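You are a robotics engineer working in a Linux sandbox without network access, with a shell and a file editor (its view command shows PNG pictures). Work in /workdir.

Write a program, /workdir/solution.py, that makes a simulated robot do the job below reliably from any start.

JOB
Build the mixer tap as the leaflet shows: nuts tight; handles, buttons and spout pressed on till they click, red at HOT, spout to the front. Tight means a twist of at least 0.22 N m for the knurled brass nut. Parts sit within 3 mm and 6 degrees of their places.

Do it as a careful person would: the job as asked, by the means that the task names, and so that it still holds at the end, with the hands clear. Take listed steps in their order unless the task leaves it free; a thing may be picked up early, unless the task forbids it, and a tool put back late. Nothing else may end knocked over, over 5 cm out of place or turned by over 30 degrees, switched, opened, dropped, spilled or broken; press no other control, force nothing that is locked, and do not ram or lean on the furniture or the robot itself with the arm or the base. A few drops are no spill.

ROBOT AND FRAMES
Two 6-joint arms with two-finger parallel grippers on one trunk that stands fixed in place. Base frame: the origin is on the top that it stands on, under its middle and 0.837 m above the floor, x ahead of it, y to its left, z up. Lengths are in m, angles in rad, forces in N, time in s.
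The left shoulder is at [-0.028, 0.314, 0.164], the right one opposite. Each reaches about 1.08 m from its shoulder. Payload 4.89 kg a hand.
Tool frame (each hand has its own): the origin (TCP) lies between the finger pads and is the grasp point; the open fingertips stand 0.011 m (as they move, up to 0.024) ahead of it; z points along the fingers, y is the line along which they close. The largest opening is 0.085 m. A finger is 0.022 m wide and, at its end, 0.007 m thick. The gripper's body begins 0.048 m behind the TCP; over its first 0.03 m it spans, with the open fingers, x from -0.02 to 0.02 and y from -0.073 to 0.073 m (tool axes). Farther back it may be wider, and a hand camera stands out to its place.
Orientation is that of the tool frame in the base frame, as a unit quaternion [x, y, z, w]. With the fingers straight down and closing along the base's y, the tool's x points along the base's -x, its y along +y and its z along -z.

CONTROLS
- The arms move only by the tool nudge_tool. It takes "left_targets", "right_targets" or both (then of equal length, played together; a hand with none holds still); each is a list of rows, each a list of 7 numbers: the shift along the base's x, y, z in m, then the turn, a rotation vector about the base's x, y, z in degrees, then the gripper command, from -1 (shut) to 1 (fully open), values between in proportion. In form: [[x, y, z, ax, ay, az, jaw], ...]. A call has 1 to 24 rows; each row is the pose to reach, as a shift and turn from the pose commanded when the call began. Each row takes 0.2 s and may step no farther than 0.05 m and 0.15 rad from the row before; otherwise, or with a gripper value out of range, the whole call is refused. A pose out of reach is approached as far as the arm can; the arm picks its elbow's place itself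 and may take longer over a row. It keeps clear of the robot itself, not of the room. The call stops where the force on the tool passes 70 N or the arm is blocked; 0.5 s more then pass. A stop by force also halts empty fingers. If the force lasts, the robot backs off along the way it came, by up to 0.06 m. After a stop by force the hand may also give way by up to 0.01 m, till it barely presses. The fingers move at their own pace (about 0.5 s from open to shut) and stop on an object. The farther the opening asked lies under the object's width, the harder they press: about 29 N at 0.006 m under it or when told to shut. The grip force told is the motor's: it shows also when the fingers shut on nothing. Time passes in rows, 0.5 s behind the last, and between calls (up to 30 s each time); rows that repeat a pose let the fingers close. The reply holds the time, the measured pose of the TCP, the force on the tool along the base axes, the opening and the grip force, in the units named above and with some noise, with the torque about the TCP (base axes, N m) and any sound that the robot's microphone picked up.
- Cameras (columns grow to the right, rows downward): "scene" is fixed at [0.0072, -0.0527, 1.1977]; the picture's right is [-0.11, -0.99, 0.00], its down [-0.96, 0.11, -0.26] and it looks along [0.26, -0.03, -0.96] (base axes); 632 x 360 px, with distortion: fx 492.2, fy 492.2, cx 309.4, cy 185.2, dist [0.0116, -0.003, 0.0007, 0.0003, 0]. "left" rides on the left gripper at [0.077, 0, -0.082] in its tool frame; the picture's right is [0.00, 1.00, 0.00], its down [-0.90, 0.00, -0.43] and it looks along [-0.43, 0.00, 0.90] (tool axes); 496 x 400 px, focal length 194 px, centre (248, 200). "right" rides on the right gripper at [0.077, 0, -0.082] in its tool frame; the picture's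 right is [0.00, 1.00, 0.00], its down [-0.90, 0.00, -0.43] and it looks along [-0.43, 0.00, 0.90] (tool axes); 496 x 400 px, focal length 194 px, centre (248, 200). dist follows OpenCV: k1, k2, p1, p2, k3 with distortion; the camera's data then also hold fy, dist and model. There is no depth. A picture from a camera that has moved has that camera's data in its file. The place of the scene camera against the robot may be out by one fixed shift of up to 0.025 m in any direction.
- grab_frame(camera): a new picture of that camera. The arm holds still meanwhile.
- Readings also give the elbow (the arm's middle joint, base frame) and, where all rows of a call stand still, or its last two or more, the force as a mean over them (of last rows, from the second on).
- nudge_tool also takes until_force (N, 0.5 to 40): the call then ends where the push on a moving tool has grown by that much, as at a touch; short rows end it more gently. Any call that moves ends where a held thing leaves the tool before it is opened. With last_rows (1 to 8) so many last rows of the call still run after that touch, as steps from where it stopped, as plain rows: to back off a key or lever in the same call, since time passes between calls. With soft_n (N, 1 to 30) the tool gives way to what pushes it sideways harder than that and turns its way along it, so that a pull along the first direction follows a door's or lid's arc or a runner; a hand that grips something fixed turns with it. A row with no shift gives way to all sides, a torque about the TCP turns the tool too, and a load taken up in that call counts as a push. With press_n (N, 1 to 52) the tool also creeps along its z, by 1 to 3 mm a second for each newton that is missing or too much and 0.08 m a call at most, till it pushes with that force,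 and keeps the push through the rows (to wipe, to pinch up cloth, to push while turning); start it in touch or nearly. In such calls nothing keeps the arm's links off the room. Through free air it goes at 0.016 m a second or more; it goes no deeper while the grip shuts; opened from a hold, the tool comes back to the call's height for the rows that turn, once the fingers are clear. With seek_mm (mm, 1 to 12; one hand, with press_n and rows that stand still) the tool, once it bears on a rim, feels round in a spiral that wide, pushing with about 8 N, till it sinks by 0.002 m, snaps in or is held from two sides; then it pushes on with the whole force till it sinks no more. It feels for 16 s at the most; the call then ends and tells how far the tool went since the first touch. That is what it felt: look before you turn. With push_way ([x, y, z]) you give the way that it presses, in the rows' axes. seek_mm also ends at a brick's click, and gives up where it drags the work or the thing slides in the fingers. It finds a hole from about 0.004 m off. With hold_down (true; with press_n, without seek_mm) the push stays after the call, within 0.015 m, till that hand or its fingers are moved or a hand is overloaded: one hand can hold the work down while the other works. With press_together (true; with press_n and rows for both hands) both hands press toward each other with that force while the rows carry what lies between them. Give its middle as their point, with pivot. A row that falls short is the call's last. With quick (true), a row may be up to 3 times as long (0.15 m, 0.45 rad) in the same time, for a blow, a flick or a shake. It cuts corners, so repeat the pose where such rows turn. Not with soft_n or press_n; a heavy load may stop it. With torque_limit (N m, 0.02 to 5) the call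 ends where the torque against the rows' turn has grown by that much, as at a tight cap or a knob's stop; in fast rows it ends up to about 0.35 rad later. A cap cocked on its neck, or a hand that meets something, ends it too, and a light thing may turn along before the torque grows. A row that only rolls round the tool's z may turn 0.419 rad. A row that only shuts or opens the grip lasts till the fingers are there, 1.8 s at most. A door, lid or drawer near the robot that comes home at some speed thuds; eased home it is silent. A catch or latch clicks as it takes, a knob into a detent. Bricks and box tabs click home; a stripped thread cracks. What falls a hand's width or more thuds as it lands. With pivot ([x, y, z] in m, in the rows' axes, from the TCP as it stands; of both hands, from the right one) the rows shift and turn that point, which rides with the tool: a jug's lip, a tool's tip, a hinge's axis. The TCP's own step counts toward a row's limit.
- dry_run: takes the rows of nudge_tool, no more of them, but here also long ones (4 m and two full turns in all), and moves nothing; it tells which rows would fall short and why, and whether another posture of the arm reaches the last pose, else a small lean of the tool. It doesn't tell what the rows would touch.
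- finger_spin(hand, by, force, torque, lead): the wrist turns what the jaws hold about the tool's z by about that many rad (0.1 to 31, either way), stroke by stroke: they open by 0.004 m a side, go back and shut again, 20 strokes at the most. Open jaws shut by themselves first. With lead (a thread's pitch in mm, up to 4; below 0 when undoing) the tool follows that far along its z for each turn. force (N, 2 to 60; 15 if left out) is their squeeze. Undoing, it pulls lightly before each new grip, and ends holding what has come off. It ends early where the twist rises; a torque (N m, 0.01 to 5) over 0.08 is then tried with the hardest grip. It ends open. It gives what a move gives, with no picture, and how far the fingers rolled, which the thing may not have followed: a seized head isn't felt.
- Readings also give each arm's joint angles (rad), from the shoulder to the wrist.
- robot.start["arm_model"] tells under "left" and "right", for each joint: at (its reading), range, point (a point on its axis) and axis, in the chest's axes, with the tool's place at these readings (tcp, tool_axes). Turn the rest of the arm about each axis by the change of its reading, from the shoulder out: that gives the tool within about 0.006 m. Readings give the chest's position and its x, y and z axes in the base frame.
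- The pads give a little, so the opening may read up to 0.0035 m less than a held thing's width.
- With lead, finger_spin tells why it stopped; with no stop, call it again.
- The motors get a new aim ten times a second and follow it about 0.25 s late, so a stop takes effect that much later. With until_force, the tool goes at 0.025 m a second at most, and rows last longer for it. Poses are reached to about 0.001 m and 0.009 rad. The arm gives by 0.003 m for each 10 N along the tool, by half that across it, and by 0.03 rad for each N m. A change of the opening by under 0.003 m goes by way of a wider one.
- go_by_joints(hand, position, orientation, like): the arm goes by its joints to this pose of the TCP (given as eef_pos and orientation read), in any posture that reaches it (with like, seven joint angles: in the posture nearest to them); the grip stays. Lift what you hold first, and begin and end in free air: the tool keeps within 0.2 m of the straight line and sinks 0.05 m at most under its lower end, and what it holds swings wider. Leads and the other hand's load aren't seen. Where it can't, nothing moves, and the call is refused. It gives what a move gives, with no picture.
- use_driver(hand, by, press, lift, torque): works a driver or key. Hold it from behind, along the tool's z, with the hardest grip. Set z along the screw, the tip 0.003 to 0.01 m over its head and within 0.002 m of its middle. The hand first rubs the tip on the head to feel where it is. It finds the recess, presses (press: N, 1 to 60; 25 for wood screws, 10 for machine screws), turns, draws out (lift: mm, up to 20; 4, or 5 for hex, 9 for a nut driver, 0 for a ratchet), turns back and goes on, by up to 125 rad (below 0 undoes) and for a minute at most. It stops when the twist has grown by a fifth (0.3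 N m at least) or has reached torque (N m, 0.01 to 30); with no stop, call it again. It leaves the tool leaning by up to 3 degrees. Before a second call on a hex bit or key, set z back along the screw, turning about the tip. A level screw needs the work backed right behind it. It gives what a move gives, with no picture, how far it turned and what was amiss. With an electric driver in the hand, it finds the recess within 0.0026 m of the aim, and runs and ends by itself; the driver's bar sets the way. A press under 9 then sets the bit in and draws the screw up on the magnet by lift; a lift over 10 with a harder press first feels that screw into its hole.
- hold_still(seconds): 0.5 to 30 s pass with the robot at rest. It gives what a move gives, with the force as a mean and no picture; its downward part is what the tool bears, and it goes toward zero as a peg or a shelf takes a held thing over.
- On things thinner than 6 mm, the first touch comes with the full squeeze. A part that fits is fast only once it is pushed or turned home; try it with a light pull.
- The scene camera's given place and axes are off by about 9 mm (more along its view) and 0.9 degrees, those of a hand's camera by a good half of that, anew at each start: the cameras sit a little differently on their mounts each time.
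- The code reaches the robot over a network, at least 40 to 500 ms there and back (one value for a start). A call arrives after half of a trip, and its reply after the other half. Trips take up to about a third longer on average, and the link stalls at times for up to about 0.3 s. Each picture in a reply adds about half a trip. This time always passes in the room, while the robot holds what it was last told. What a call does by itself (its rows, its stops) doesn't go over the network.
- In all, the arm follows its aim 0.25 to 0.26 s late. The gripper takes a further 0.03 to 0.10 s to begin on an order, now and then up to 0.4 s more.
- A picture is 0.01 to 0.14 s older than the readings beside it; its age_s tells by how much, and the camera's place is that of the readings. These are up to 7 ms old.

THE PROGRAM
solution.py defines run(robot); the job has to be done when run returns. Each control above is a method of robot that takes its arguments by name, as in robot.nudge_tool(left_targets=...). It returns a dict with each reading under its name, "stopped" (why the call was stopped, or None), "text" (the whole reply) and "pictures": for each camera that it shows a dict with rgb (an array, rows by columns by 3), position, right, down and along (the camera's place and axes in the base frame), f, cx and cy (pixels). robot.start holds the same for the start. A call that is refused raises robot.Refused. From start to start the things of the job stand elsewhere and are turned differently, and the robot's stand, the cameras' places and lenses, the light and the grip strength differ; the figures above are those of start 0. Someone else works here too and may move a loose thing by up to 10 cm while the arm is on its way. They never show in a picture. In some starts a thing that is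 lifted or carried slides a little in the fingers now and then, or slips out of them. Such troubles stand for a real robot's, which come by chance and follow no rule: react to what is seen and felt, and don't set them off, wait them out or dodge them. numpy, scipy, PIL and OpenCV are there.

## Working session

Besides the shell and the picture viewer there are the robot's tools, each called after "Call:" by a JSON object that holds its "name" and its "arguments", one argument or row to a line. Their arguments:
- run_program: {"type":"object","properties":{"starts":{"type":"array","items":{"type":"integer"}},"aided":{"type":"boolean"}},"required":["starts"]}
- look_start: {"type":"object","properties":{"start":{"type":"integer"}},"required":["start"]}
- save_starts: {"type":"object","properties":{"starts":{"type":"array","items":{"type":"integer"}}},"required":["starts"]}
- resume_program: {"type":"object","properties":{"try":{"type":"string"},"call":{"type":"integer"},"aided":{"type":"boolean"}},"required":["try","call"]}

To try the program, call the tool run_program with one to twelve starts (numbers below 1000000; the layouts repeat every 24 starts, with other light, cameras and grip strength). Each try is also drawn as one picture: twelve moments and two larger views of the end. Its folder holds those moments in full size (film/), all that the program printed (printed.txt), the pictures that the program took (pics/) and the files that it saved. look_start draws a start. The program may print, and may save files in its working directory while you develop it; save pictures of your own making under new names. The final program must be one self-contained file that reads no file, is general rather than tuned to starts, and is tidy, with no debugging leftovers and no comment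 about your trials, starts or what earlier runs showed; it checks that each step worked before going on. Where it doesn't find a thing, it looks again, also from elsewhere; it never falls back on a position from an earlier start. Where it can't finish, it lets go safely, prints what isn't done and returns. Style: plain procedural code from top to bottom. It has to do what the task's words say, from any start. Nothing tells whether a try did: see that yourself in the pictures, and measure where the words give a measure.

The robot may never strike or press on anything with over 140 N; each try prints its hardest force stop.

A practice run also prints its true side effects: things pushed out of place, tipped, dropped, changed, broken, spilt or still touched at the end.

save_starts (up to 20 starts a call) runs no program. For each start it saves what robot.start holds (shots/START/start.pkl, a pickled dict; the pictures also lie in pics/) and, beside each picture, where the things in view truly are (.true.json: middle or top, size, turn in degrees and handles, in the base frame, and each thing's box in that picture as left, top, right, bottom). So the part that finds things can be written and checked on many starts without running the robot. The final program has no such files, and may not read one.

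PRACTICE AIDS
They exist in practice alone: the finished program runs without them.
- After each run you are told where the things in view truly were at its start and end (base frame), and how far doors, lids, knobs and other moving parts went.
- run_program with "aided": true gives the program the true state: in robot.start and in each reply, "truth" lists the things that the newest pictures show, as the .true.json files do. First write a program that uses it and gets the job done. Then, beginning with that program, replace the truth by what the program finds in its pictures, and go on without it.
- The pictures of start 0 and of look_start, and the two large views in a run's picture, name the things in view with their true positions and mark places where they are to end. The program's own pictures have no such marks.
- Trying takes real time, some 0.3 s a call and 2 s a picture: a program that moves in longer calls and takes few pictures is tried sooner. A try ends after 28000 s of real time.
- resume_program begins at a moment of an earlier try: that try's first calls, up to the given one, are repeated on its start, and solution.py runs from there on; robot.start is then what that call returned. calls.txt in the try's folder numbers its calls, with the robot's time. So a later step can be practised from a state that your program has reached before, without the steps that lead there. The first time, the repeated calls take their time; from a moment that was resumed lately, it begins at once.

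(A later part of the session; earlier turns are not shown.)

Call:
{"name": "run_program", "arguments": {
  "starts": [0,2,3,4],
  "aided": true
}}

```text
start 0: the program ran to its end; ended at 1300 s after 976 calls; force stops 0; side effects: none; picture: runs/034_start0/film.png
truly, at the start (base frame, m): mixer body middle [0.263, -0.043, 0.028], turned 22.0 degrees; orange seal middle [0.247, -0.285, 0.022], turned -90.0 degrees; orange seal middle [0.247, -0.345, 0.022], turned -90.0 degrees; orange seal middle [0.247, -0.405, 0.022], turned -90.0 degrees; valve cartridge middle [0.498, -0.222, 0.026], turned -35.0 degrees; bell cover middle [0.216, -0.222, 0.017], turned 90.0 degrees; valve cartridge middle [0.497, -0.554, 0.026], turned -127.0 degrees; bell cover middle [0.474, -0.154, 0.017], turned 55.0 degrees; riser pipe middle [0.442, -0.38, 0.061], turned -90.0 degrees; coil spring middle [0.512, -0.439, 0.03], turned -122.0 degrees; black collar middle [0.188, -0.553, 0.005], turned 112.0 degrees; knurled brass nut middle [0.437, -0.073, 0.007], turned 94.0 degrees; knurled brass nut middle [0.295, -0.439, 0.017], turned 117.0 degrees; knurled brass nut middle [0.189, -0.38, 0.007], turned -123.0 degrees; cross handle middle [0.377, -0.441, 0.025], turned -90.0 degrees; cross handle middle [0.371, -0.535, 0.025], turned -73.0 degrees
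truly, at the end (base frame, m): mixer body middle [0.252, -0.06, 0.028], turned 28.0 degrees; orange seal middle [0.251, -0.06, 0.045], turned -72.0 degrees; orange seal middle [0.318, -0.024, 0.045], turned -64.0 degrees; valve cartridge middle [0.185, -0.096, 0.074], turned -45.0 degrees; bell cover middle [0.216, -0.222, 0.017], turned 90.0 degrees; valve cartridge middle [0.318, -0.024, 0.074], turned -47.0 degrees; bell cover middle [0.474, -0.154, 0.017], turned 55.0 degrees; riser pipe middle [0.252, -0.06, 0.099], turned -22.0 degrees; coil spring middle [0.512, -0.439, 0.03], turned -122.0 degrees; black collar middle [0.188, -0.553, 0.005], turned 112.0 degrees; knurled brass nut middle [0.185, -0.096, 0.056], turned 92.0 degrees; knurled brass nut middle [0.295, -0.439, 0.017], turned 117.0 degrees; knurled brass nut middle [0.189, -0.38, 0.007], turned -123.0 degrees; cross handle middle [0.377, -0.441, 0.025], turned -90.0 degrees; red button middle [0.247, -0.465, 0.024], turned -90.0 degrees; cross handle middle [0.371, -0.535, 0.025], turned -73.0 degrees
Not done: nut 1 the fingers did not get the nut

start 2: the program ran to its end; ended at 1979 s after 1072 calls; force stops 0; side effects: none; picture: runs/034_start2/film.png
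truly, at the start (base frame, m): mixer body middle [0.421, -0.139, 0.028], turned 76.0 degrees; orange seal middle [0.232, -0.343, 0.022], turned -87.0 degrees; orange seal middle [0.235, -0.403, 0.022], turned -87.0 degrees; orange seal middle [0.238, -0.463, 0.022], turned -87.0 degrees; valve cartridge middle [0.215, -0.261, 0.026], turned -130.0 degrees; bell cover middle [0.299, -0.342, 0.027], turned -16.0 degrees; valve cartridge middle [0.514, -0.586, 0.026], turned -26.0 degrees; bell cover middle [0.366, -0.415, 0.027], turned -87.0 degrees; riser pipe middle [0.432, -0.427, 0.061], turned -87.0 degrees; coil spring middle [0.282, -0.573, 0.04], turned 15.0 degrees; black collar middle [0.513, -0.339, 0.005], turned 45.0 degrees; knurled brass nut middle [0.505, -0.394, 0.007], turned -96.0 degrees; knurled brass nut middle [0.205, -0.636, 0.007], turned -154.0 degrees; knurled brass nut middle [0.304, -0.463, 0.017], turned -87.0 degrees; cross handle middle [0.37, -0.491, 0.025], turned -87.0 degrees; red button middle [0.242, -0.522, 0.024], turned -87.0 degrees
truly, at the end (base frame, m): mixer body middle [0.418, -0.14, 0.028], turned 76.0 degrees; bell cover middle [0.437, -0.066, 0.063], turned 13.0 degrees; bell cover middle [0.399, -0.214, 0.063], turned -41.0 degrees; riser pipe middle [0.418, -0.14, 0.099], turned -42.0 degrees; coil spring middle [0.418, -0.138, 0.093], turned 105.0 degrees; black collar middle [0.418, -0.14, 0.128], turned 73.0 degrees; knurled brass nut middle [0.418, -0.14, 0.056], turned -41.0 degrees; cross handle middle [0.437, -0.066, 0.095], turned -14.0 degrees; red button middle [0.399, -0.213, 0.11], turned 3.0 degrees; cross handle middle [0.399, -0.213, 0.096], turned -14.0 degrees; blue button middle [0.437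, -0.066, 0.11], turned 18.0 degrees; swan neck middle [0.488, -0.556, 0.017], turned 171.0 degrees; blue parts board middle [0.336, -0.457, 0.022], turned -87.0 degrees; tap nozzle middle [0.541, 0.268, 0.211], turned to -0.0 degrees (shut 0.0, open 28.0); mixer tap leaflet middle [0.645, -0.215, 0.133], turned -90.0 degrees; checked cloth middle [0.262, 0.163, 0.01]
truly, parts that move: tap nozzle turns from 0 (shut) to 28 (open) degrees: -0 at the start, -0 to -0 on the way, -0 at the end
Not done: spout 2 no spout can be got hold of

start 3: the program ran to its end; ended at 2345 s after 1621 calls; force stops 0; side effects: none; picture: runs/034_start3/film.png
truly, at the start (base frame, m): mixer body middle [0.344, -0.124, 0.028], turned 93.0 degrees; orange seal middle [0.248, -0.335, 0.022], turned -90.0 degrees; orange seal middle [0.248, -0.395, 0.022], turned -90.0 degrees; orange seal middle [0.248, -0.455, 0.022], turned -90.0 degrees; valve cartridge middle [0.502, -0.279, 0.026], turned 123.0 degrees; valve cartridge middle [0.514, -0.519, 0.026], turned -118.0 degrees; bell cover middle [0.459, -0.199, 0.017], turned -105.0 degrees; riser pipe middle [0.443, -0.43, 0.061], turned -90.0 degrees; coil spring middle [0.495, -0.461, 0.03], turned -178.0 degrees; black collar middle [0.38, -0.383, 0.015], turned 108.0 degrees; knurled brass nut middle [0.405, -0.3, 0.016], turned 158.0 degrees; knurled brass nut middle [0.29, -0.626, 0.007], turned 141.0 degrees; knurled brass nut middle [0.503, -0.383, 0.007], turned -17.0 degrees; cross handle middle [0.378, -0.491, 0.025], turned -90.0 degrees; red button middle [0.248, -0.515, 0.024], turned -90.0 degrees; cross handle middle [0.378, -0.57, 0.025], turned -90.0 degrees
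truly, at the end (base frame, m): mixer body middle [0.334, -0.11, 0.028], turned 93.0 degrees; valve cartridge middle [0.338, -0.185, 0.074], turned 122.0 degrees; bell cover middle [0.02, 0.104, 0.017], turned 76.0 degrees; valve cartridge middle [0.331, -0.033, 0.074], turned -59.0 degrees; bell cover middle [0.337, -0.185, 0.063], turned -105.0 degrees; riser pipe middle [0.333, -0.11, 0.099], turned -45.0 degrees; coil spring middle [0.495, -0.461, 0.03], turned -178.0 degrees; black collar middle [0.38, -0.383, 0.015], turned 108.0 degrees; knurled brass nut middle [0.334, -0.11, 0.056], turned 120.0 degrees; knurled brass nut middle [0.33, -0.034, 0.056], turned -105.0 degrees; cross handle middle [0.378, -0.491, 0.025], turned -90.0 degrees; red button middle [0.248, -0.515, 0.024], turned -90.0 degrees; cross handle middle [0.378, -0.57, 0.025], turned -90.0 degrees; blue button middle [0.248, -0.575, 0.024], turned -90.0 degrees; swan neck middle [0.443, -0.534, 0.072], turned 0.0 degrees; checked cloth middle [0.262, 0.163, 0.01]
Not done: cover 3 no cover can be got hold of

start 4: the program ran to its end; ended at 2317 s after 2007 calls; force stops 0; side effects: none; picture: runs/034_start4/film.png
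truly, at the start (base frame, m): mixer body middle [0.322, -0.103, 0.028], turned -94.0 degrees; orange seal middle [0.197, -0.285, 0.022], turned -90.0 degrees; orange seal middle [0.197, -0.345, 0.022], turned -90.0 degrees; valve cartridge middle [0.343, -0.343, 0.036], turned 101.0 degrees; bell cover middle [0.162, -0.132, 0.017], turned 42.0 degrees; valve cartridge middle [0.476, -0.521, 0.026], turned -138.0 degrees; bell cover middle [0.429, -0.121, 0.017], turned -86.0 degrees; riser pipe middle [0.392, -0.38, 0.061], turned -90.0 degrees; coil spring middle [0.168, -0.582, 0.03], turned 147.0 degrees; black collar middle [0.288, -0.586, 0.005], turned -102.0 degrees; knurled brass nut middle [0.427, -0.23, 0.007], turned -90.0 degrees; knurled brass nut middle [0.452, -0.302, 0.007], turned 0.0 degrees; knurled brass nut middle [0.478, -0.417, 0.007], turned 179.0 degrees; cross handle middle [0.327, -0.441, 0.025], turned -90.0 degrees; red button middle [0.197, -0.465, 0.024], turned -90.0 degrees; cross handle middle [0.327, -0.52, 0.025], turned -90.0 degrees
truly, at the end (base frame, m): mixer body middle [0.299, -0.086, 0.028], turned -83.0 degrees; orange seal middle [0.3, -0.086, 0.045], turned -61.0 degrees; orange seal middle [0.309, -0.16, 0.045], turned -64.0 degrees; valve cartridge middle [0.29, -0.011, 0.074], turned 127.0 degrees; bell cover middle [0.162, -0.132, 0.017], turned 42.0 degrees; valve cartridge middle [0.309, -0.161, 0.074], turned -65.0 degrees; bell cover middle [0.429, -0.121, 0.017], turned -86.0 degrees; riser pipe middle [0.3, -0.086, 0.099], turned -35.0 degrees; coil spring middle [0.168, -0.582, 0.03], turned 147.0 degrees; black collar middle [0.288, -0.586, 0.005], turned -102.0 degrees; knurled brass nut middle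 [0.29, -0.01, 0.056], turned -57.0 degrees; knurled brass nut middle [0.452, -0.302, 0.007], turned 0.0 degrees; knurled brass nut middle [0.478, -0.417, 0.007], turned 179.0 degrees; cross handle middle [0.327, -0.441, 0.025], turned -90.0 degrees; red button middle [0.197, -0.465, 0.024], turned -90.0 degrees; cross handle middle [0.327, -0.52, 0.025], turned -90.0 degrees
truly, parts that move: tap nozzle turns from 0 (shut) to 28 (open) degrees: -0 at the start, -0 to -0 on the way, -0 at the end
Not done: nut 1 the fingers did not get the nut
```

```bash
cd /workdir && cat lg.sh tl.sh && ./lg.sh 034 2 | cut -c1-200 | head -220
```

```text
#!/bin/bash
# ./lg.sh run start [from-pattern] : condensed log
grep -v '   \. \|   view\|stock' runs/$1_start$2/log.txt | cut -c1-${3:-200}
#!/bin/bash
# ./tl.sh run start pattern [n] : detailed log from the last match of a pattern
f=runs/$1_start$2/log.txt; n=$(grep -n "$3" $f | ${5:-tail} -1 | cut -d: -f1)
tail -n +$n $f | grep -v 'stock\|   view' | sed -e "s/{'until_force': /{u/; s/{'stopped': 'stopped in row \([0-9]*\) ([a-z]* hand): touch'}/TOUCH\1/; s/   \. nudge//; s/  */ /g" | cut -c1-230 | head -${4:-30}
[2 10s] ===== seal 1
[2 10s] plan seal left lean 0 [0, 0] room 6.4 open 32 tilt 0 [ 231.8 -342.9   19. ] -> [ 402.8 -212.9   55.5]
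[6 22s]   colour 0.56 score 0.88 seal
[6 22s] closer [-0.5 -0.5  0. ] TRUTH-est [0.6 0.4 0. ] tilt 0 yaw -87.0
[13 32s] load [-0.3  0.  25.6] [ 0.0039 -0.     -1.    ]
[17 37s] refit_load score 0.79 [0. 0. 0.] turn [0. 0. 0.] TRUTH-est [0.7 0.5 0.2] tilt 0 yaw -72.0
[17 37s] refit_tap 0.74 [0.3 0.1 0. ] -0.07
[17 37s] guide 0.68 socket top-socket [-0.1 -0.2  0. ] 
[23 46s] seated foot [ 0.1 -0.5 54.5] clicked False
[27 50s] refit_tap 0.77 [-0.5 -0.   0. ] -0.03
[27 50s] PLACED seal TRUTH-est [0.9 0.1 0. ] tilt 0 yaw -68.0
[27 50s] ===== seal 2
[27 50s] plan seal left lean 7 [0.007, 0] room 6.8 open 32 tilt 0 [ 235.2 -403.1   19. ] -> [ 421.2 -139.2   55.5]
[30 56s]   colour 0.53 score 0.88 seal
[30 56s] closer [ 0.1 -0.1  0. ] TRUTH-est [-0.3  0.2  0. ] tilt 0 yaw -87.0
[39 70s] load [ 7.1  0.  25.8] [-0.1228 -0.     -0.9924]
[43 75s] refit_load score 0.66 [-0.  0.  0.] turn [0. 0. 0.] TRUTH-est [0.3 0.2 1.5] tilt 1 yaw -76.0
[43 75s] refit_tap 0.77 [0.6 0.4 0. ] -0.12
[43 75s] guide 0.73 socket top-socket [-0.  -0.4  0. ] 
[52 88s] seated foot [ 0.3 -0.3 54.8] clicked False
[56 92s] refit_tap 0.77 [-0.4 -0.5  0. ] 0.06
[56 92s] PLACED seal TRUTH-est [-1.9 -0.   0. ] tilt 0 yaw -71.0
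[56 92s] ===== seal 3
[56 92s] plan seal left lean 7 [0.0035, 0] room 6.9 open 32 tilt 0 [ 238.4 -463.    19. ] -> [440.2 -65.6  55.5]
[59 97s]   colour 0.69 score 0.89 seal
[59 97s] closer [0.3 0.5 0. ] TRUTH-est [-0.6 -0.5  0. ] tilt 0 yaw -87.0
[67 110s] load [ 3.6  0.  26.6] [-0.1219 -0.     -0.9925]
[71 117s] refit_load score 0.75 [-0.  0.  0.] turn [-0.  0. -0.] TRUTH-est [-0.6  0.2  1.2] tilt 2 yaw -58.0
[71 117s] refit_tap 0.72 [0.  0.1 0. ] -0.15
[71 117s] guide 0.73 socket top-socket [-0.  -0.1  0. ] 
[78 128s] seated foot [-0.5 -0.  54.5] clicked False
[82 131s] refit_tap 0.73 [-0.2 -0.7  0. ] 0.20
[82 131s] PLACED seal TRUTH-est [-0.1  0.6  0. ] tilt 0 yaw -62.0
[82 131s] ===== cartridge 1
[82 131s] plan cartridge left lean 0 [0, 0] room 7.4 open 32 tilt 0 [ 214.5 -261.5    0. ] -> [ 402.5 -213.5   48. ]
[85 137s]   colour 0.68 score 0.58 cartridge
[85 137s] closer [0.8 0.7 0. ] TRUTH-est [-0.4 -0.2 -0.3] tilt 0 yaw -130.0
[95 153s] load [-0.5  0.  36.5] [-0.0008  0.     -1.    ]
[99 157s] refit_load score 0.78 [-0.  0.  0.] turn [-0.  0. -0.] TRUTH-est [ 0.1 -0.3  0.3] tilt 1 yaw -115.0
[99 157s] refit_tap 0.74 [ 0.5  1.1 -0. ] 0.08
[99 157s] guide 0.68 socket top-socket [0.1 0.8 0. ] 
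[109 173s] seated foot [ 0.1  0.3 47.8] clicked False
[113 178s] refit_tap 0.75 [-0.6 -0.5 -0. ] -0.02
[113 178s] PLACED cartridge TRUTH-est [-0.1  0.1 -0.3] tilt 0 yaw -115.0
[113 178s] ===== cartridge 3
[113 178s] plan cartridge right lean 0 [0, 0] room 7.4 open 32 tilt 0 [ 514.7 -586.3    0. ] -> [439.7 -65.6  48. ]
[119 197s]   colour 0.74 score 0.74 cartridge
[119 197s] closer [-0.4  0.6  0. ] TRUTH-est [-0.4 -0.3 -0.3] tilt 0 yaw -26.0
[127 210s] load [ 0.1  0.  36.7] [ 0.0018 -0.     -1.    ]
[131 217s] refit_load score 0.67 [0. 0. 0.] turn [-0. -0.  0.] TRUTH-est [-0.2 -1.2  0.1] tilt 0 yaw 34.0
[131 217s] refit_tap 0.73 [0.7 0.6 0. ] -0.01
[131 217s] guide 0.75 socket top-socket [0.4 0.8 0. ] 
[138 229s] seated foot [ 0.1  0.6 47.7] clicked False
[142 233s] refit_tap 0.70 [-0.5 -0.7 -0. ] -0.04
[142 233s] PLACED cartridge TRUTH-est [ 0.5 -0.4 -0.3] tilt 0 yaw 34.0
[142 233s] ===== riser 2
[142 233s] plan riser right lean 0 [0, 0] room 7.4 open 29 tilt 0 [ 431.6 -426.7   10. ] -> [ 421.4 -139.4   48. ]
[146 240s]   colour 0.68 score 0.67 riser
[146 240s] closer [-0.4 -1.   0. ] TRUTH-est [ 0.7  0.7 -0. ] tilt 0 yaw -87.0
[153 252s] load [ 0.1  0.  79. ] [-0.0016  0.     -1.    ]
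[157 258s] refit_load score 0.69 [ 0.  0. -0.] turn [-0. -0.  0.] TRUTH-est [-0.1  1.  -0.1] tilt 0 yaw -42.0
[157 258s] refit_tap 0.69 [ 0.3  0.2 -0. ] 0.21
[157 258s] guide 0.71 socket top-socket [ 0.2 -0.8  0. ] 
[164 270s] seated foot [ 0.5 -0.5 48.4] clicked False
[168 275s] refit_tap 0.67 [-0.3  0.1  0. ] 0.02
[168 275s] PLACED riser TRUTH-est [0.  0.2 0. ] tilt 0 yaw -42.0
[168 275s] ===== nut 1
[168 275s] plan nut right lean 0 [0, 0] room 9.7 open 49 tilt 0 [ 303.6 -463.5   10. ] -> [ 403.  -212.8   53. ]
[171 282s]   colour 0.78 score 0.86 nut
[171 282s] closer [0.4 0.8 0. ] TRUTH-est [-0.1 -0.3 -0.5] tilt 0 yaw -87.0
[181 298s] load [ 0.   0.  26.1] [ 0.0027  0.     -1.    ]
[185 304s] refit_load score 0.77 [ 0. -0. -0.] turn [ 0.  0. -0.] TRUTH-est [ 0.7 -0.4 -0.6] tilt 0 yaw -26.0
[185 304s] refit_tap 0.66 [ 0.1  0.6 -0. ] 0.04
[185 304s] guide 0.75 cartridge top-socket [-0.7 -0.1  0. ] TRUTH-est [ 0.5  0.1 -0.3] tilt 0 yaw -115.0
[196 326s] seated foot [-0.5  0.1 52.9] clicked False
[200 330s] refit_tap 0.69 [-0.4 -0.6  0. ] 0.05
[200 330s] PLACED nut TRUTH-est [ 0.1 -1.  -0.5] tilt 0 yaw -26.0
[200 330s] ===== tighten 1
[200 330s] turning right lean -0 120
[203 334s] refit_tap 0.66 [0.5 0.6 0. ] -0.03
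[287 497s] ===== nut 3
[287 497s] plan nut right lean 0 [0, 0] room 7.4 open 49 tilt 0 [ 504.2 -394.3    0. ] -> [439.9 -64.7  53. ]
[290 503s]   colour 0.77 score 0.84 nut
[290 503s] closer [0.7 0.6 0. ] TRUTH-est [ 0.  -0.3 -0.5] tilt 0 yaw -96.0
[297 516s] load [ 0.2  0.  26.1] [ 0.  0. -1.]
[301 522s] refit_load score 0.77 [-0.  0. -0.] turn [ 0. -0.  0.] TRUTH-est [ 0.4  0.2 -0.5] tilt 0 yaw -51.0
[301 522s] refit_tap 0.69 [-1.  -0.9  0. ] -0.94
[301 522s] guide 0.73 cartridge top-socket [-0.2  0.   0. ] TRUTH-est [ 0.1  0.8 -0.3] tilt 0 yaw 33.0
[309 541s] seated foot [-0.5  0.5 52.9] clicked False
[313 546s] refit_tap 0.69 [-0.1  0.1  0. ] 0.25
[313 546s] PLACED nut TRUTH-est [ 0.1 -0.4 -0.5] tilt 0 yaw -52.0
[313 546s] ===== tighten 3
[313 546s] turning right lean -0 120
[316 551s] refit_tap 0.62 [ 0.3 -0.2  0. ] -0.04
[464 815s] ===== nut 2
[464 815s] plan nut right lean 25 [0.0035, 0] room 5.0 open 49 tilt 0 [ 204.4 -636.7    0. ] -> [ 420.8 -139.5   53. ]
[468 836s]   colour 0.75 score 0.80 nut
[468 836s] closer [-0.4  1.   0. ] TRUTH-est [ 0.8 -0.3 -0.5] tilt 0 yaw -154.0
[478 851s] load [ 6.2  0.  28.4] [-0.4285 -0.     -0.9035]
[483 860s] refit_load score 0.78 [0. 0. 0.] turn [-0.  0.  0.] TRUTH-est [ 0.5 -0.1 -0.2] tilt 1 yaw -19.0
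[483 860s] refit_tap 0.65 [-0.9  0.5  0. ] 0.60
[483 860s] guide 0.68 riser top-socket [ 1.5 -0.4  0. ] TRUTH-est [-0.8  0.2  0. ] tilt 0 yaw -42.0
[493 889s] seated foot [-0.6  0.3 52.7] clicked False
[497 894s] refit_tap 0.58 [-0.1 -0.2  0. ] -0.09
[497 894s] PLACED nut TRUTH-est [ 0.4 -0.2 -0.5] tilt 0 yaw -19.0
[497 894s] ===== tighten 2
[497 894s] turning right lean 27 120
[501 904s] refit_tap 0.64 [-0.5  0.2  0. ] -0.04
[662 1268s] ===== cover 1
[662 1268s] plan cover right lean 0 [0, 0] room 10.0 open 58 tilt 0 [ 365.9 -415.9   10. ] -> [ 400.6 -212.6   46. ]
[665 1274s]   colour 0.77 score 0.75 cover
[665 1274s] closer [0.6 0.4 0. ] TRUTH-est [-0.6  0.4 -0. ] tilt 0 yaw -87.0
[672 1286s] load [-0.3  0.  26.8] [-0.0019 -0.     -1.    ]
[676 1291s] refit_load score 0.64 [-0.  0.  0.] turn [-0.  0. -0.] TRUTH-est [-0.5 -0.7 -0.6] tilt 0 yaw -42.0
[676 1291s] refit_tap 0.64 [-1.6 -0.4 -0. ] -0.16
[676 1291s] guide 0.54 cartridge top-socket [-0.5 -1.2  0. ] TRUTH-est [ 1.5  1.  -0.3] tilt 0 yaw -115.0
[699 1330s] seated foot [ 0.9 -1.2 46.1] clicked False
[703 1334s] refit_tap 0.59 [ 0.1 -0.3  0. ] 0.01
[703 1334s] PLACED cover TRUTH-est [-0.3 -0.6  0. ] tilt 0 yaw -41.0
[703 1334s] ===== cover 3
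[703 1334s] plan cover right lean 0 [0, 0] room 10.0 open 58 tilt 0 [ 299.1 -342.2   10. ] -> [436.7 -65.9  46. ]
[706 1341s]   colour 0.86 score 0.75 cover
[706 1341s] closer [ 0.3 -0.1  0. ] TRUTH-est [-0.5  0.3 -0. ] tilt 0 yaw -16.0
[716 1356s] load [ 0.6  0.  27.1] [-0.0049 -0.     -1.    ]
[720 1362s] refit_load score 0.65 [-0.  0. -0.] turn [ 0. -0. -0.] TRUTH-est [-0.8  0.1  0.3] tilt 1 yaw 14.0
[720 1362s] refit_tap 0.64 [0.2 0.2 0. ] -0.21
[720 1362s] guide 0.53 cartridge top-socket [-0.7  0.4  0. ] TRUTH-est [ 1.6 -0.8 -0.3] tilt 0 yaw 33.0
[763 1428s] seated foot [ 0.6 -0.1 45.8] clicked False
[767 1432s] refit_tap 0.59 [0.2 0.2 0. ] 0.21
[767 1432s] PLACED cover TRUTH-est [-0.4 -0.3  0. ] tilt 0 yaw 13.0
[767 1432s] ===== handle 1
[767 1432s] plan handle right lean 7 [0, 0] room 7.6 open 51 tilt 0 [ 375.  -570.6   10. ] -> [ 399.3 -212.8   82. ]
[770 1441s]   colour 0.85 score 0.65 handle
[770 1441s] closer [0.1 0.6 0. ] TRUTH-est [-5.  79.1  0.5] tilt 0 yaw -87.0
[780 1456s] load [ 1.  0. 33.] [-0.1206 -0.     -0.9927]
[784 1463s] refit_load score 0.45 [ 0.  0. -0.] turn [0. 0. 0.] TRUTH-est [ 0.2 -0.4  0.5] tilt 3 yaw -15.0
[784 1463s] refit_tap 0.63 [ 0.  -0.8  0. ] -0.04
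[784 1463s] guide 0.77 cartridge top-socket [ 0.6 -1.   0. ] TRUTH-est [ 0.1  1.4 -0.3] tilt 0 yaw -115.0
[795 1480s] seated foot [-0.4  0.7 80.7] clicked True
[799 1485s] refit_tap 0.58 [-0.2  0.1 -0. ] 0.18
[799 1485s] PLACED handle TRUTH-est [-0.1  0.2 -0.5] tilt 0 yaw -14.0
[799 1485s] ===== handle 3
[799 1485s] plan handle right lean 7 [0, 0] room 7.6 open 51 tilt 0 [ 370.3 -491.8   10. ] -> [436.6 -66.1  82. ]
[804 1495s]   colour 0.81 score 0.62 handle
[804 1495s] closer [0.2 0.1 0. ] TRUTH-est [-0.6  0.7  0.5] tilt 0 yaw -87.0
[811 1508s] load [ 1.5  0.  33.8] [-0.1208  0.     -0.9927]
[815 1515s] refit_load score 0.34 [ 0.  0. -0.] turn [ 0.  0. -0.] TRUTH-est [-0.2 -0.8 -0.1] tilt 0 yaw -14.0
[815 1515s] refit_tap 0.61 [0.2 0.4 0. ] -0.12
[815 1515s] guide 0.76 cartridge top-socket [-0.8 -0.8  0. ] TRUTH-est [ 1.8  0.5 -0.3] tilt 0 yaw 33.0
[836 1547s] seated foot [ 0.9 -0.  81.3] clicked True
[840 1551s] refit_tap 0.57 [-0.2 -0.7  0. ] 0.21
[840 1551s] PLACED handle TRUTH-est [-0.4 -0.2 -1.5] tilt 0 yaw -14.0
[840 1551s] ===== red button 1
[840 1551s] plan red button right lean 7 [0, 0] room 9.4 open 32 tilt 0 [ 241.8 -523.3   19. ] -> [ 399.5 -213.8  105. ]
[845 1564s]   colour 0.45 score 0.90 red button
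[845 1564s] closer [0.5 0.7 0. ] TRUTH-est [-0.5 -0.4  0. ] tilt 0 yaw -87.0
[855 1579s] load [ 1.   0.  27.7] [-0.1174  0.     -0.9931]
[859 1585s] refit_load score 0.79 [-0.  0.  0.] turn [-0.  0.  0.] TRUTH-est [ 0.2 -0.9  0.6] tilt 1 yaw 3.0
[859 1585s] refit_tap 0.68 [0.3 0.8 0. ] -0.39
[859 1585s] guide 0.50 handle top-socket [-0.2  0.2  0. ] TRUTH-est [ 37.9 146.7  -1.5] tilt 0 yaw -14.0
[865 1595s] seated foot [  0.1   0.2 105.2] clicked True
[869 1599s] refit_tap 0.65 [-0.4 -0.4  0. ] 0.19
[869 1599s] PLACED red button TRUTH-est [-0.4 -0.4  0. ] tilt 0 yaw 3.0
[869 1599s] ===== blue button 3
[869 1599s] plan blue button right lean 7 [0, 0] room 3.7 open 32 tilt 0 [479.1 -62.1  12. ] -> [436.7 -66.1 105. ]
[874 1617s]   colour 0.43 score 0.56 blue button
[874 1617s] closer [-2.2 -1.4  0. ] 
[882 1633s] LOOK ROUND [477.1 -63.4  17. ]
[897 1659s] refit_tap 0.58 [ 0.3 -0.2  0. ] 0.07
[897 1659s] TROUBLE the fingers did not get the blue button
[897 1659s] ===== blue button 3
[897 1659s] SURVEY
[953 1759s] refit_tap 0.58 [-0.3 -0.1  0. ] -0.05
[953 1759s] mount {'left': array([ -3.5845,  -1.1482, -12.2473,  -0.2463,   0.2786,   0.3742]), 'right': array([ 1.1031, -5.559 , 14.1728, -0.3135,  0.0983,  0.1499])}
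[953 1759s] plan blue button right lean 0 [0, 0] room 8.9 open 32 tilt 0 [ 244.8 -583.3   19. ] -> [436.6 -66.4 105. ]
[957 1779s]   colour 0.67 score 0.77 blue button
[957 1779s] closer [0.4 0.4 0. ] TRUTH-est [-0.4  0.9  0. ] tilt 0 yaw -87.0
[965 1792s] load [-0.   0.  26.3] [ 0.002  0.    -1.   ]
[969 1801s] refit_load score 0.85 [-0.  0. -0.] turn [0. 0. 0.] TRUTH-est [-0.1 -0.1 -0.2] tilt 0 yaw 18.0
[969 1801s] refit_tap 0.58 [0.6 0.8 0. ] -0.33
[969 1801s] guide 0.53 handle top-socket [ 0.1 -1.   0. ] TRUTH-est [-0.8  0.7 -1.5] tilt 0 yaw -14.0
[978 1814s] seated foot [ -0.5  -0.4 107.7] clicked True
[982 1818s] refit_tap 0.61 [-0.2 -0.6  0. ] 0.09
[982 1818s] PLACED blue button TRUTH-est [-0.5 -0.2  0. ] tilt 0 yaw 18.0
[982 1818s] ===== spring 2
[982 1818s] plan spring right lean 0 [0, 0] room 8.7 open 38 tilt 0 [ 282.1 -574.    10. ] -> [ 418.3 -139.9   63.5]
[985 1826s]   colour 0.77 score 0.69 spring
[985 1826s] closer [-1.6  0.1  0. ] TRUTH-est [1.3 0.9 0. ] tilt 0 yaw 15.0
[994 1839s] load [-0.   0.  53.4] [-0.0022  0.     -1.    ]
[998 1846s] refit_load score 0.50 [-0. -0.  0.] turn [-0. -0. -0.] TRUTH-est [0.  1.9 0.1] tilt 1 yaw 105.0
[998 1846s] refit_tap 0.62 [ 0.1  0.4 -0. ] 0.26
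[998 1846s] guide 0.64 riser top-socket [-1.  -0.3  0. ] TRUTH-est [-0.  -0.4  0. ] tilt 0 yaw -42.0
[1015 1882s] seated foot [-0.1 -0.4 62.9] clicked False
[1019 1887s] refit_tap 0.61 [-0.  -0.4  0. ] 0.01
[1019 1887s] PLACED spring TRUTH-est [-0.4  1.5 -0.5] tilt 0 yaw 105.0
[1019 1887s] ===== collar 2
[1019 1887s] plan collar right lean 0 [0, 0] room 10.0 open 42 tilt 0 [ 512.3 -338.8    0. ] -> [ 418.4 -139.9  123.5]
[1022 1894s]   colour 0.85 score 0.70 collar
[1022 1894s] closer [-0.   0.2  0. ] TRUTH-est [ 0.6 -0.4  0. ] tilt 0 yaw 45.0
[1031 1908s] load [ 0.2  0.  26.1] [-0.002  0.    -1.   ]
[1035 1913s] refit_load score 0.65 [0. 0. 0.] turn [ 0. -0.  0.] TRUTH-est [-0.2  0.1 -0.2] tilt 1 yaw 74.0
[1035 1913s] refit_tap 0.57 [-0.3 -0.   0. ] -0.05
[1035 1913s] guide 0.75 riser top-socket [-1.4  0.   0. ] TRUTH-est [ 0.4 -0.1  0. ] tilt 0 yaw -42.0
[1042 1928s] seated foot [ -0.5  -0.  122.7] clicked False
[1046 1931s] refit_tap 0.59 [-0.2  0.2  0. ] 0.07
[1046 1931s] PLACED collar TRUTH-est [ 0.1 -0.2 -0.5] tilt 0 yaw 73.0
[1046 1931s] ===== spout 2
[1046 1931s] plan spout right lean 0 [0, 0] room 7.0 open 30 tilt 0 [ 435. -480.   10.] -> [ 418.  -139.7  134. ]
[1050 1940s]   colour 0.63 score 0.65 spout
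[1050 1940s] closer [0.1 0.9 0. ] TRUTH-est [ 0.6 -1.9  0.5] tilt 0 yaw 3.0
[1057 1952s] load [ 0.3  0.  76.2] [ 0.  0. -1.]
[1058 1953s] TROUBLE it slipped out of the fingers
[1058 1953s] LOOK ROUND [ 434.5 -478.8    0. ]
[1072 1978s]   colour 0.33 score 0.20 spout
[1072 1978s]   colour 0.70 score 0.20 spout
[1072 1978s]   colour 0.40 score 0.19 spout
[1072 1978s]   colour 0.68 score 0.17 spout
[1072 1978s]   colour 0.88 score 0.34 spout
[1072 1978s] ===== spout 2
[1072 1978s] TROUBLE no spout can be got hold of
```

View /workdir/runs/034_start2/film.png

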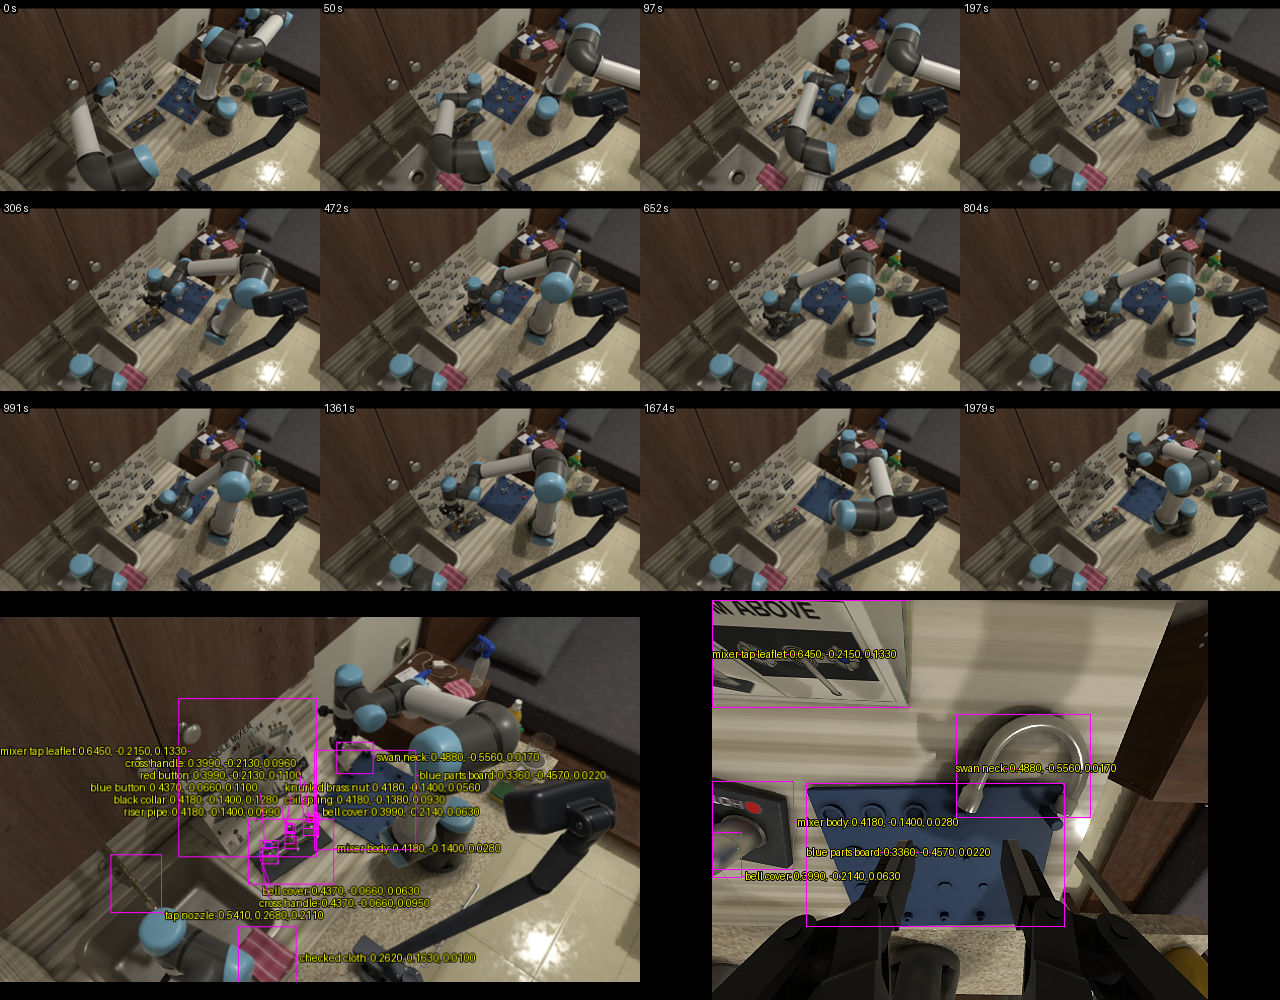

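```bash
cd /workdir && ./tl.sh 034 2 "===== tighten 1" 95
```

```text
[200 330s] ===== tighten 1
[200 330s] turning right lean -0 120
[201 333s] right 4 [ 402.8 -212.7 141.9] F [-0.3, -0.5, 0.0] w 0.0443 
[203 334s] refit_tap 0.66 [0.5 0.6 0. ] -0.03
[204 338s] right 13 {u5} [ 403.3 -212.4 90. ] F [0.4, -0.1, -0.5] w 0.0443 
[205 340s] right 2 {u5} [ 403.5 -212.3 82.9] F [-0.1, -1.1, -0.1] w 0.0443 
[206 341s] right 2 {u5} [ 403.3 -212.3 78.9] F [0.5, -0.8, 0.1] w 0.0443 
[207 342s] right 2 [ 403.4 -212.3 78.9] F [0.3, 1.1, 0.3] w 0.0443 
[208 344s] right 2 [ 402.8 -212.7 78.9] F [-2.6, -3.2, 0.9] w 0.0348 
[209 347s] right 13 {'torque_limit': 0.15} [ 402.3 -212.6 78.5] F [-1.6, -3.0, 0.3] w 0.0348 T 0.03 
[210 348s] right 2 {'torque_limit': 0.15} [ 402.3 -212.5 78.5] F [-2.7, -2.9, 1.1] w 0.0348 T 0.03 
[211 350s] right 2 [ 403. -212.1 78.5] F [-0.7, 0.1, 0.1] w 0.0442 
[212 353s] right 13 [ 403.1 -212.2 78.1] F [0.4, 0.3, 0.1] w 0.0442 
[213 354s] right 2 [ 403.3 -212.2 79. ] F [-0.4, 0.0, -0.8] w 0.0442 
[214 356s] right 2 [ 402.8 -212.7 78.8] F [-2.7, -1.7, 0.5] w 0.0349 
[215 359s] right 13 {'torque_limit': 0.15} [ 402.4 -212.8 78.4] F [-3.0, -3.3, 3.6] w 0.0349 T 0.02 
[216 360s] right 2 {'torque_limit': 0.15} [ 402.3 -212.7 78.3] F [-2.9, -1.6, 3.6] w 0.0349 T 0.04 
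[217 362s] right 2 [ 402.3 -212.7 78.3] F [0.2, 0.2, 0.4] w 0.0445 
[218 366s] right 13 [ 403.7 -212.3 78. ] F [0.3, -0.6, -0.2] w 0.0445 
[219 367s] right 2 [ 403.7 -212.4 77.9] F [0.3, 0.4, 0.0] w 0.0445 
[220 368s] right 2 [ 403.2 -213. 77.8] F [-3.0, -2.3, 1.1] w 0.035 
[221 371s] right 13 {'torque_limit': 0.15} [ 401.7 -213.3 77. ] F [-4.5, -5.3, 1.3] w 0.035 T -0.01 
[222 373s] right 2 {'torque_limit': 0.15} [ 401.6 -213. 76.9] F [-7.3, -2.9, 3.3] w 0.035 T -0.01 
[223 374s] right 2 [ 401.6 -213. 76.9] F [-0.1, 0.7, -0.8] w 0.0443 
[224 378s] right 14 [ 403.2 -212.4 77.2] F [-0.3, -0.6, 0.6] w 0.0443 
[225 379s] right 2 [ 403. -212.1 77.1] F [0.4, 0.6, -1.1] w 0.0443 
[226 381s] right 2 [ 402.4 -212.6 76.9] F [-2.4, -1.8, -0.4] w 0.0348 
[227 384s] right 13 {'torque_limit': 0.15} [ 402. -212.7 76.5] F [-2.8, -2.0, 0.5] w 0.0348 T 0.09 
[228 386s] right 2 {'torque_limit': 0.15} [ 401.9 -212.6 76.4] F [-3.9, -3.7, 1.0] w 0.0348 T 0.03 
[229 387s] right 2 [ 401.9 -212.6 76.4] F [-0.7, 0.2, -1.1] w 0.0444 
[230 391s] right 13 [ 402.8 -212.1 77. ] F [0.8, -0.3, 0.1] w 0.0444 
[231 392s] right 2 [ 402.7 -212.1 77.5] F [-0.3, -0.3, -0.2] w 0.0444 
[232 393s] right 2 [ 401.9 -212.5 77.5] F [-2.5, -1.4, 0.1] w 0.0349 
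[233 396s] right 13 {'torque_limit': 0.15} [ 401.9 -212.6 77. ] F [-2.5, 2.8, 0.7] w 0.0349 T 0.00 
[234 398s] right 2 {'torque_limit': 0.15} [ 401.9 -212.6 77. ] F [-3.1, 2.1, 0.5] w 0.0349 T 0.01 
[235 399s] right 2 [ 402.9 -213.5 76.8] F [0.3, -0.2, -0.1] w 0.0445 
[236 402s] right 13 [ 402.4 -212.8 76.1] F [1.1, 0.0, 0.4] w 0.0445 
[237 404s] right 2 [ 401.9 -213. 76.2] F [-1.1, 0.3, -0.5] w 0.0445 
[238 406s] right 2 [ 402.2 -212.7 76.4] F [0.3, -0.6, 0.4] w 0.0348 
[239 409s] right 13 {'torque_limit': 0.15} [ 401.8 -212.6 76. ] F [-0.8, -0.5, 0.1] w 0.0348 T 0.05 
[240 410s] right 2 {'torque_limit': 0.15} [ 401.7 -212.6 75.9] F [0.5, -0.8, 0.2] w 0.0348 T -0.01 
[241 412s] right 2 [ 401.8 -212.6 75.9] F [-0.1, -0.4, -1.2] w 0.0445 
[242 415s] right 13 [ 402. -213. 75.3] F [-0.4, 0.0, -0.7] w 0.0445 
[243 416s] right 2 [ 402. -212.7 76. ] F [0.2, 0.1, 0.5] w 0.0445 
[244 418s] right 2 [ 402.2 -212.5 76.2] F [-0.8, -1.1, 0.3] w 0.0347 
[245 422s] right 13 {'torque_limit': 0.15} [ 402. -212.5 75.7] F [-2.2, 2.5, 0.8] w 0.0347 T 0.01 
[246 423s] right 2 {'torque_limit': 0.15} [ 402. -212.5 75.6] F [-2.8, 3.6, 0.9] w 0.0347 T 0.04 
[247 424s] right 2 [ 402. -212.5 75.6] F [0.7, 0.0, 0.1] w 0.0444 
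[248 428s] right 14 [ 402. -212.4 75.4] F [0.6, 0.2, -0.3] w 0.0444 
[249 429s] right 2 [ 402.1 -212.4 75.3] F [-0.2, 0.0, 0.1] w 0.0444 
[250 431s] right 2 [ 402. -212.6 75.3] F [-0.9, -0.6, 1.5] w 0.0347 
[251 434s] right 13 {'torque_limit': 0.15} [ 401.6 -212.5 74.9] F [-0.7, -0.7, 0.6] w 0.0347 T 0.02 
[252 435s] right 2 {'torque_limit': 0.15} [ 401.7 -212.7 74.8] F [-1.7, 3.2, 0.8] w 0.0347 T 0.03 
[253 437s] right 2 [ 402.6 -213.5 74.6] F [-0.6, -0.4, -0.6] w 0.0442 
[254 440s] right 14 [ 401.8 -212.4 74.5] F [0.6, -0.3, 0.6] w 0.0442 
[255 441s] right 2 [ 401.5 -212.5 75.2] F [-1.5, -0.5, -0.1] w 0.0442 
[256 443s] right 2 [ 401.6 -212.5 75.2] F [-0.4, 0.2, 0.5] w 0.0348 
[257 446s] right 13 {'torque_limit': 0.15} [ 402.2 -212.4 74.9] F [-0.3, 0.8, 1.2] w 0.0348 T 0.07 
[258 447s] right 2 {'torque_limit': 0.15} [ 402.2 -212.5 74.8] F [-0.4, -0.5, -0.1] w 0.0348 T 0.06 
[259 449s] right 2 [ 402.2 -212.5 74.8] F [0.0, 0.2, -0.5] w 0.0444 
[260 452s] right 13 [ 402.2 -212.5 74. ] F [-0.5, -0.1, 0.0] w 0.0444 
[261 453s] right 2 [ 402.2 -212.4 73.9] F [0.8, -0.7, -0.6] w 0.0444 
[262 455s] right 2 [ 401.9 -212.6 74. ] F [-3.1, -1.8, 1.1] w 0.0347 
[263 456s] right 13 {'torque_limit': 0.15} [ 401.8 -212.6 73.9] F [-0.8, 0.2, -0.3] w 0.0347 T -0.18 {'stopped': 'stopped in row 3 (right hand): the torque grew by the amount asked; the commanded pose is now the measured one'}
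[264 457s] right 2 [ 401.8 -212.6 73.9] F [0.1, 0.0, 0.5] w 0.0445 
[265 458s] right 2 [ 401.8 -212.6 74.4] F [0.1, -0.3, 0.9] w 0.0445 
[266 460s] right 2 [ 401.7 -212.6 74.5] F [0.4, 0.5, -0.3] w 0.0355 
[267 462s] right 17 {'torque_limit': 0.33} [ 401.7 -212.6 74.7] F [-1.3, 0.6, -0.2] w 0.0348 T -0.19 {'stopped': 'stopped in row 6 (right hand): the torque grew by the amount asked; the commanded pose is now the measured one'}
[268 464s] right 2 [ 401.7 -212.6 74.6] F [0.7, -0.2, 0.0] w 0.0444 
[269 465s] right 2 [ 401.7 -212.6 74.6] F [-0.7, 0.0, 0.1] w 0.0444 
[270 467s] right 2 [ 401.6 -212.7 74.7] F [1.0, -0.7, -0.2] w 0.0363 
[271 469s] right 17 {'torque_limit': 0.33} [ 401.5 -212.3 74.4] F [-0.2, 0.5, 0.4] w 0.0353 T -0.04 {'stopped': 'stopped in row 8 (right hand): the torque grew by the amount asked; the commanded pose is now the measured one'}
[272 471s] right 2 [ 401.4 -212.4 74.3] F [-0.8, -0.1, 0.6] w 0.0446 
[273 472s] right 3 [ 402.1 -213.1 74.3] F [0.1, 0.1, 0.3] w 0.0446 
[274 474s] right 2 [ 402. -213. 74.6] F [-1.5, 0.2, 1.0] w 0.0359 
[275 476s] right 17 {'torque_limit': 0.33} [ 401.3 -212.3 74.7] F [0.3, -0.5, 0.8] w 0.0351 T 0.01 {'stopped': 'stopped in row 8 (right hand): the torque grew by the amount asked; the commanded pose is now the measured one'}
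[276 477s] right 2 [ 401.3 -212.3 74.6] F [0.3, -0.7, 0.3] w 0.0442 
[277 479s] right 3 [ 401.7 -212.8 74.5] F [0.7, 0.8, 0.2] w 0.0442 
[278 480s] right 2 [ 401.5 -212.7 74.6] F [-2.4, -0.3, 1.2] w 0.0358 
[279 483s] right 17 {'torque_limit': 0.33} [ 401.7 -213.3 74.5] F [-1.1, -0.1, 1.6] w 0.0348 T 0.01 {'stopped': 'stopped in row 8 (right hand): the torque grew by the amount asked; the commanded pose is now the measured one'}
[280 484s] right 2 [ 401.7 -213.3 74.5] F [0.2, 0.2, -0.5] w 0.0446 
[281 485s] right 3 [ 401.9 -213. 74.4] F [-0.2, 0.7, 0.4] w 0.0446 
[282 487s] right 2 [ 401.7 -213.2 74.5] F [0.9, -0.6, 1.2] w 0.0361 
[283 493s] right 17 {'torque_limit': 0.33} [ 401.4 -212.1 73.7] F [-3.7, -1.6, 1.3] w 0.0352 T 0.34 
[284 494s] right 2 [ 402.8 -212.3 73.8] F [-0.1, 0.1, -0.2] w 0.0449 
[285 495s] right 3 [ 401.4 -212.6 130.5] F [0.0, -0.3, 0.4] w 0.0449 
[287 497s] ===== nut 3
[287 497s] plan nut right lean 0 [0, 0] room 7.4 open 49 tilt 0 [ 504.2 -394.3 0. ] -> [439.9 -64.7 53. ]
[288 502s] right 13 [ 504. -394.7 105.4] F [0.3, 0.1, 0.3] w 0.0495 
[290 503s] colour 0.77 score 0.84 nut
[290 503s] closer [0.7 0.6 0. ] TRUTH-est [ 0. -0.3 -0.5] tilt 0 yaw -96.0
[291 504s] right 1 [ 505.3 -393.6 105.7] F [-0.3, 0.4, 0.4] w 0.0495 
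[292 508s] right 17 {u5} [ 504.6 -393.5 38.3] F [0.4, 0.3, -0.1] w 0.0495 
[293 510s] right 3 {u5} [ 504.7 -393.5 30.1] F [0.1, 0.4, -1.2] w 0.0495 
[294 511s] right 2 {u5} [ 505.8 -393. 26.2] F [0.6, -0.3, -0.1] w 0.0495 
```

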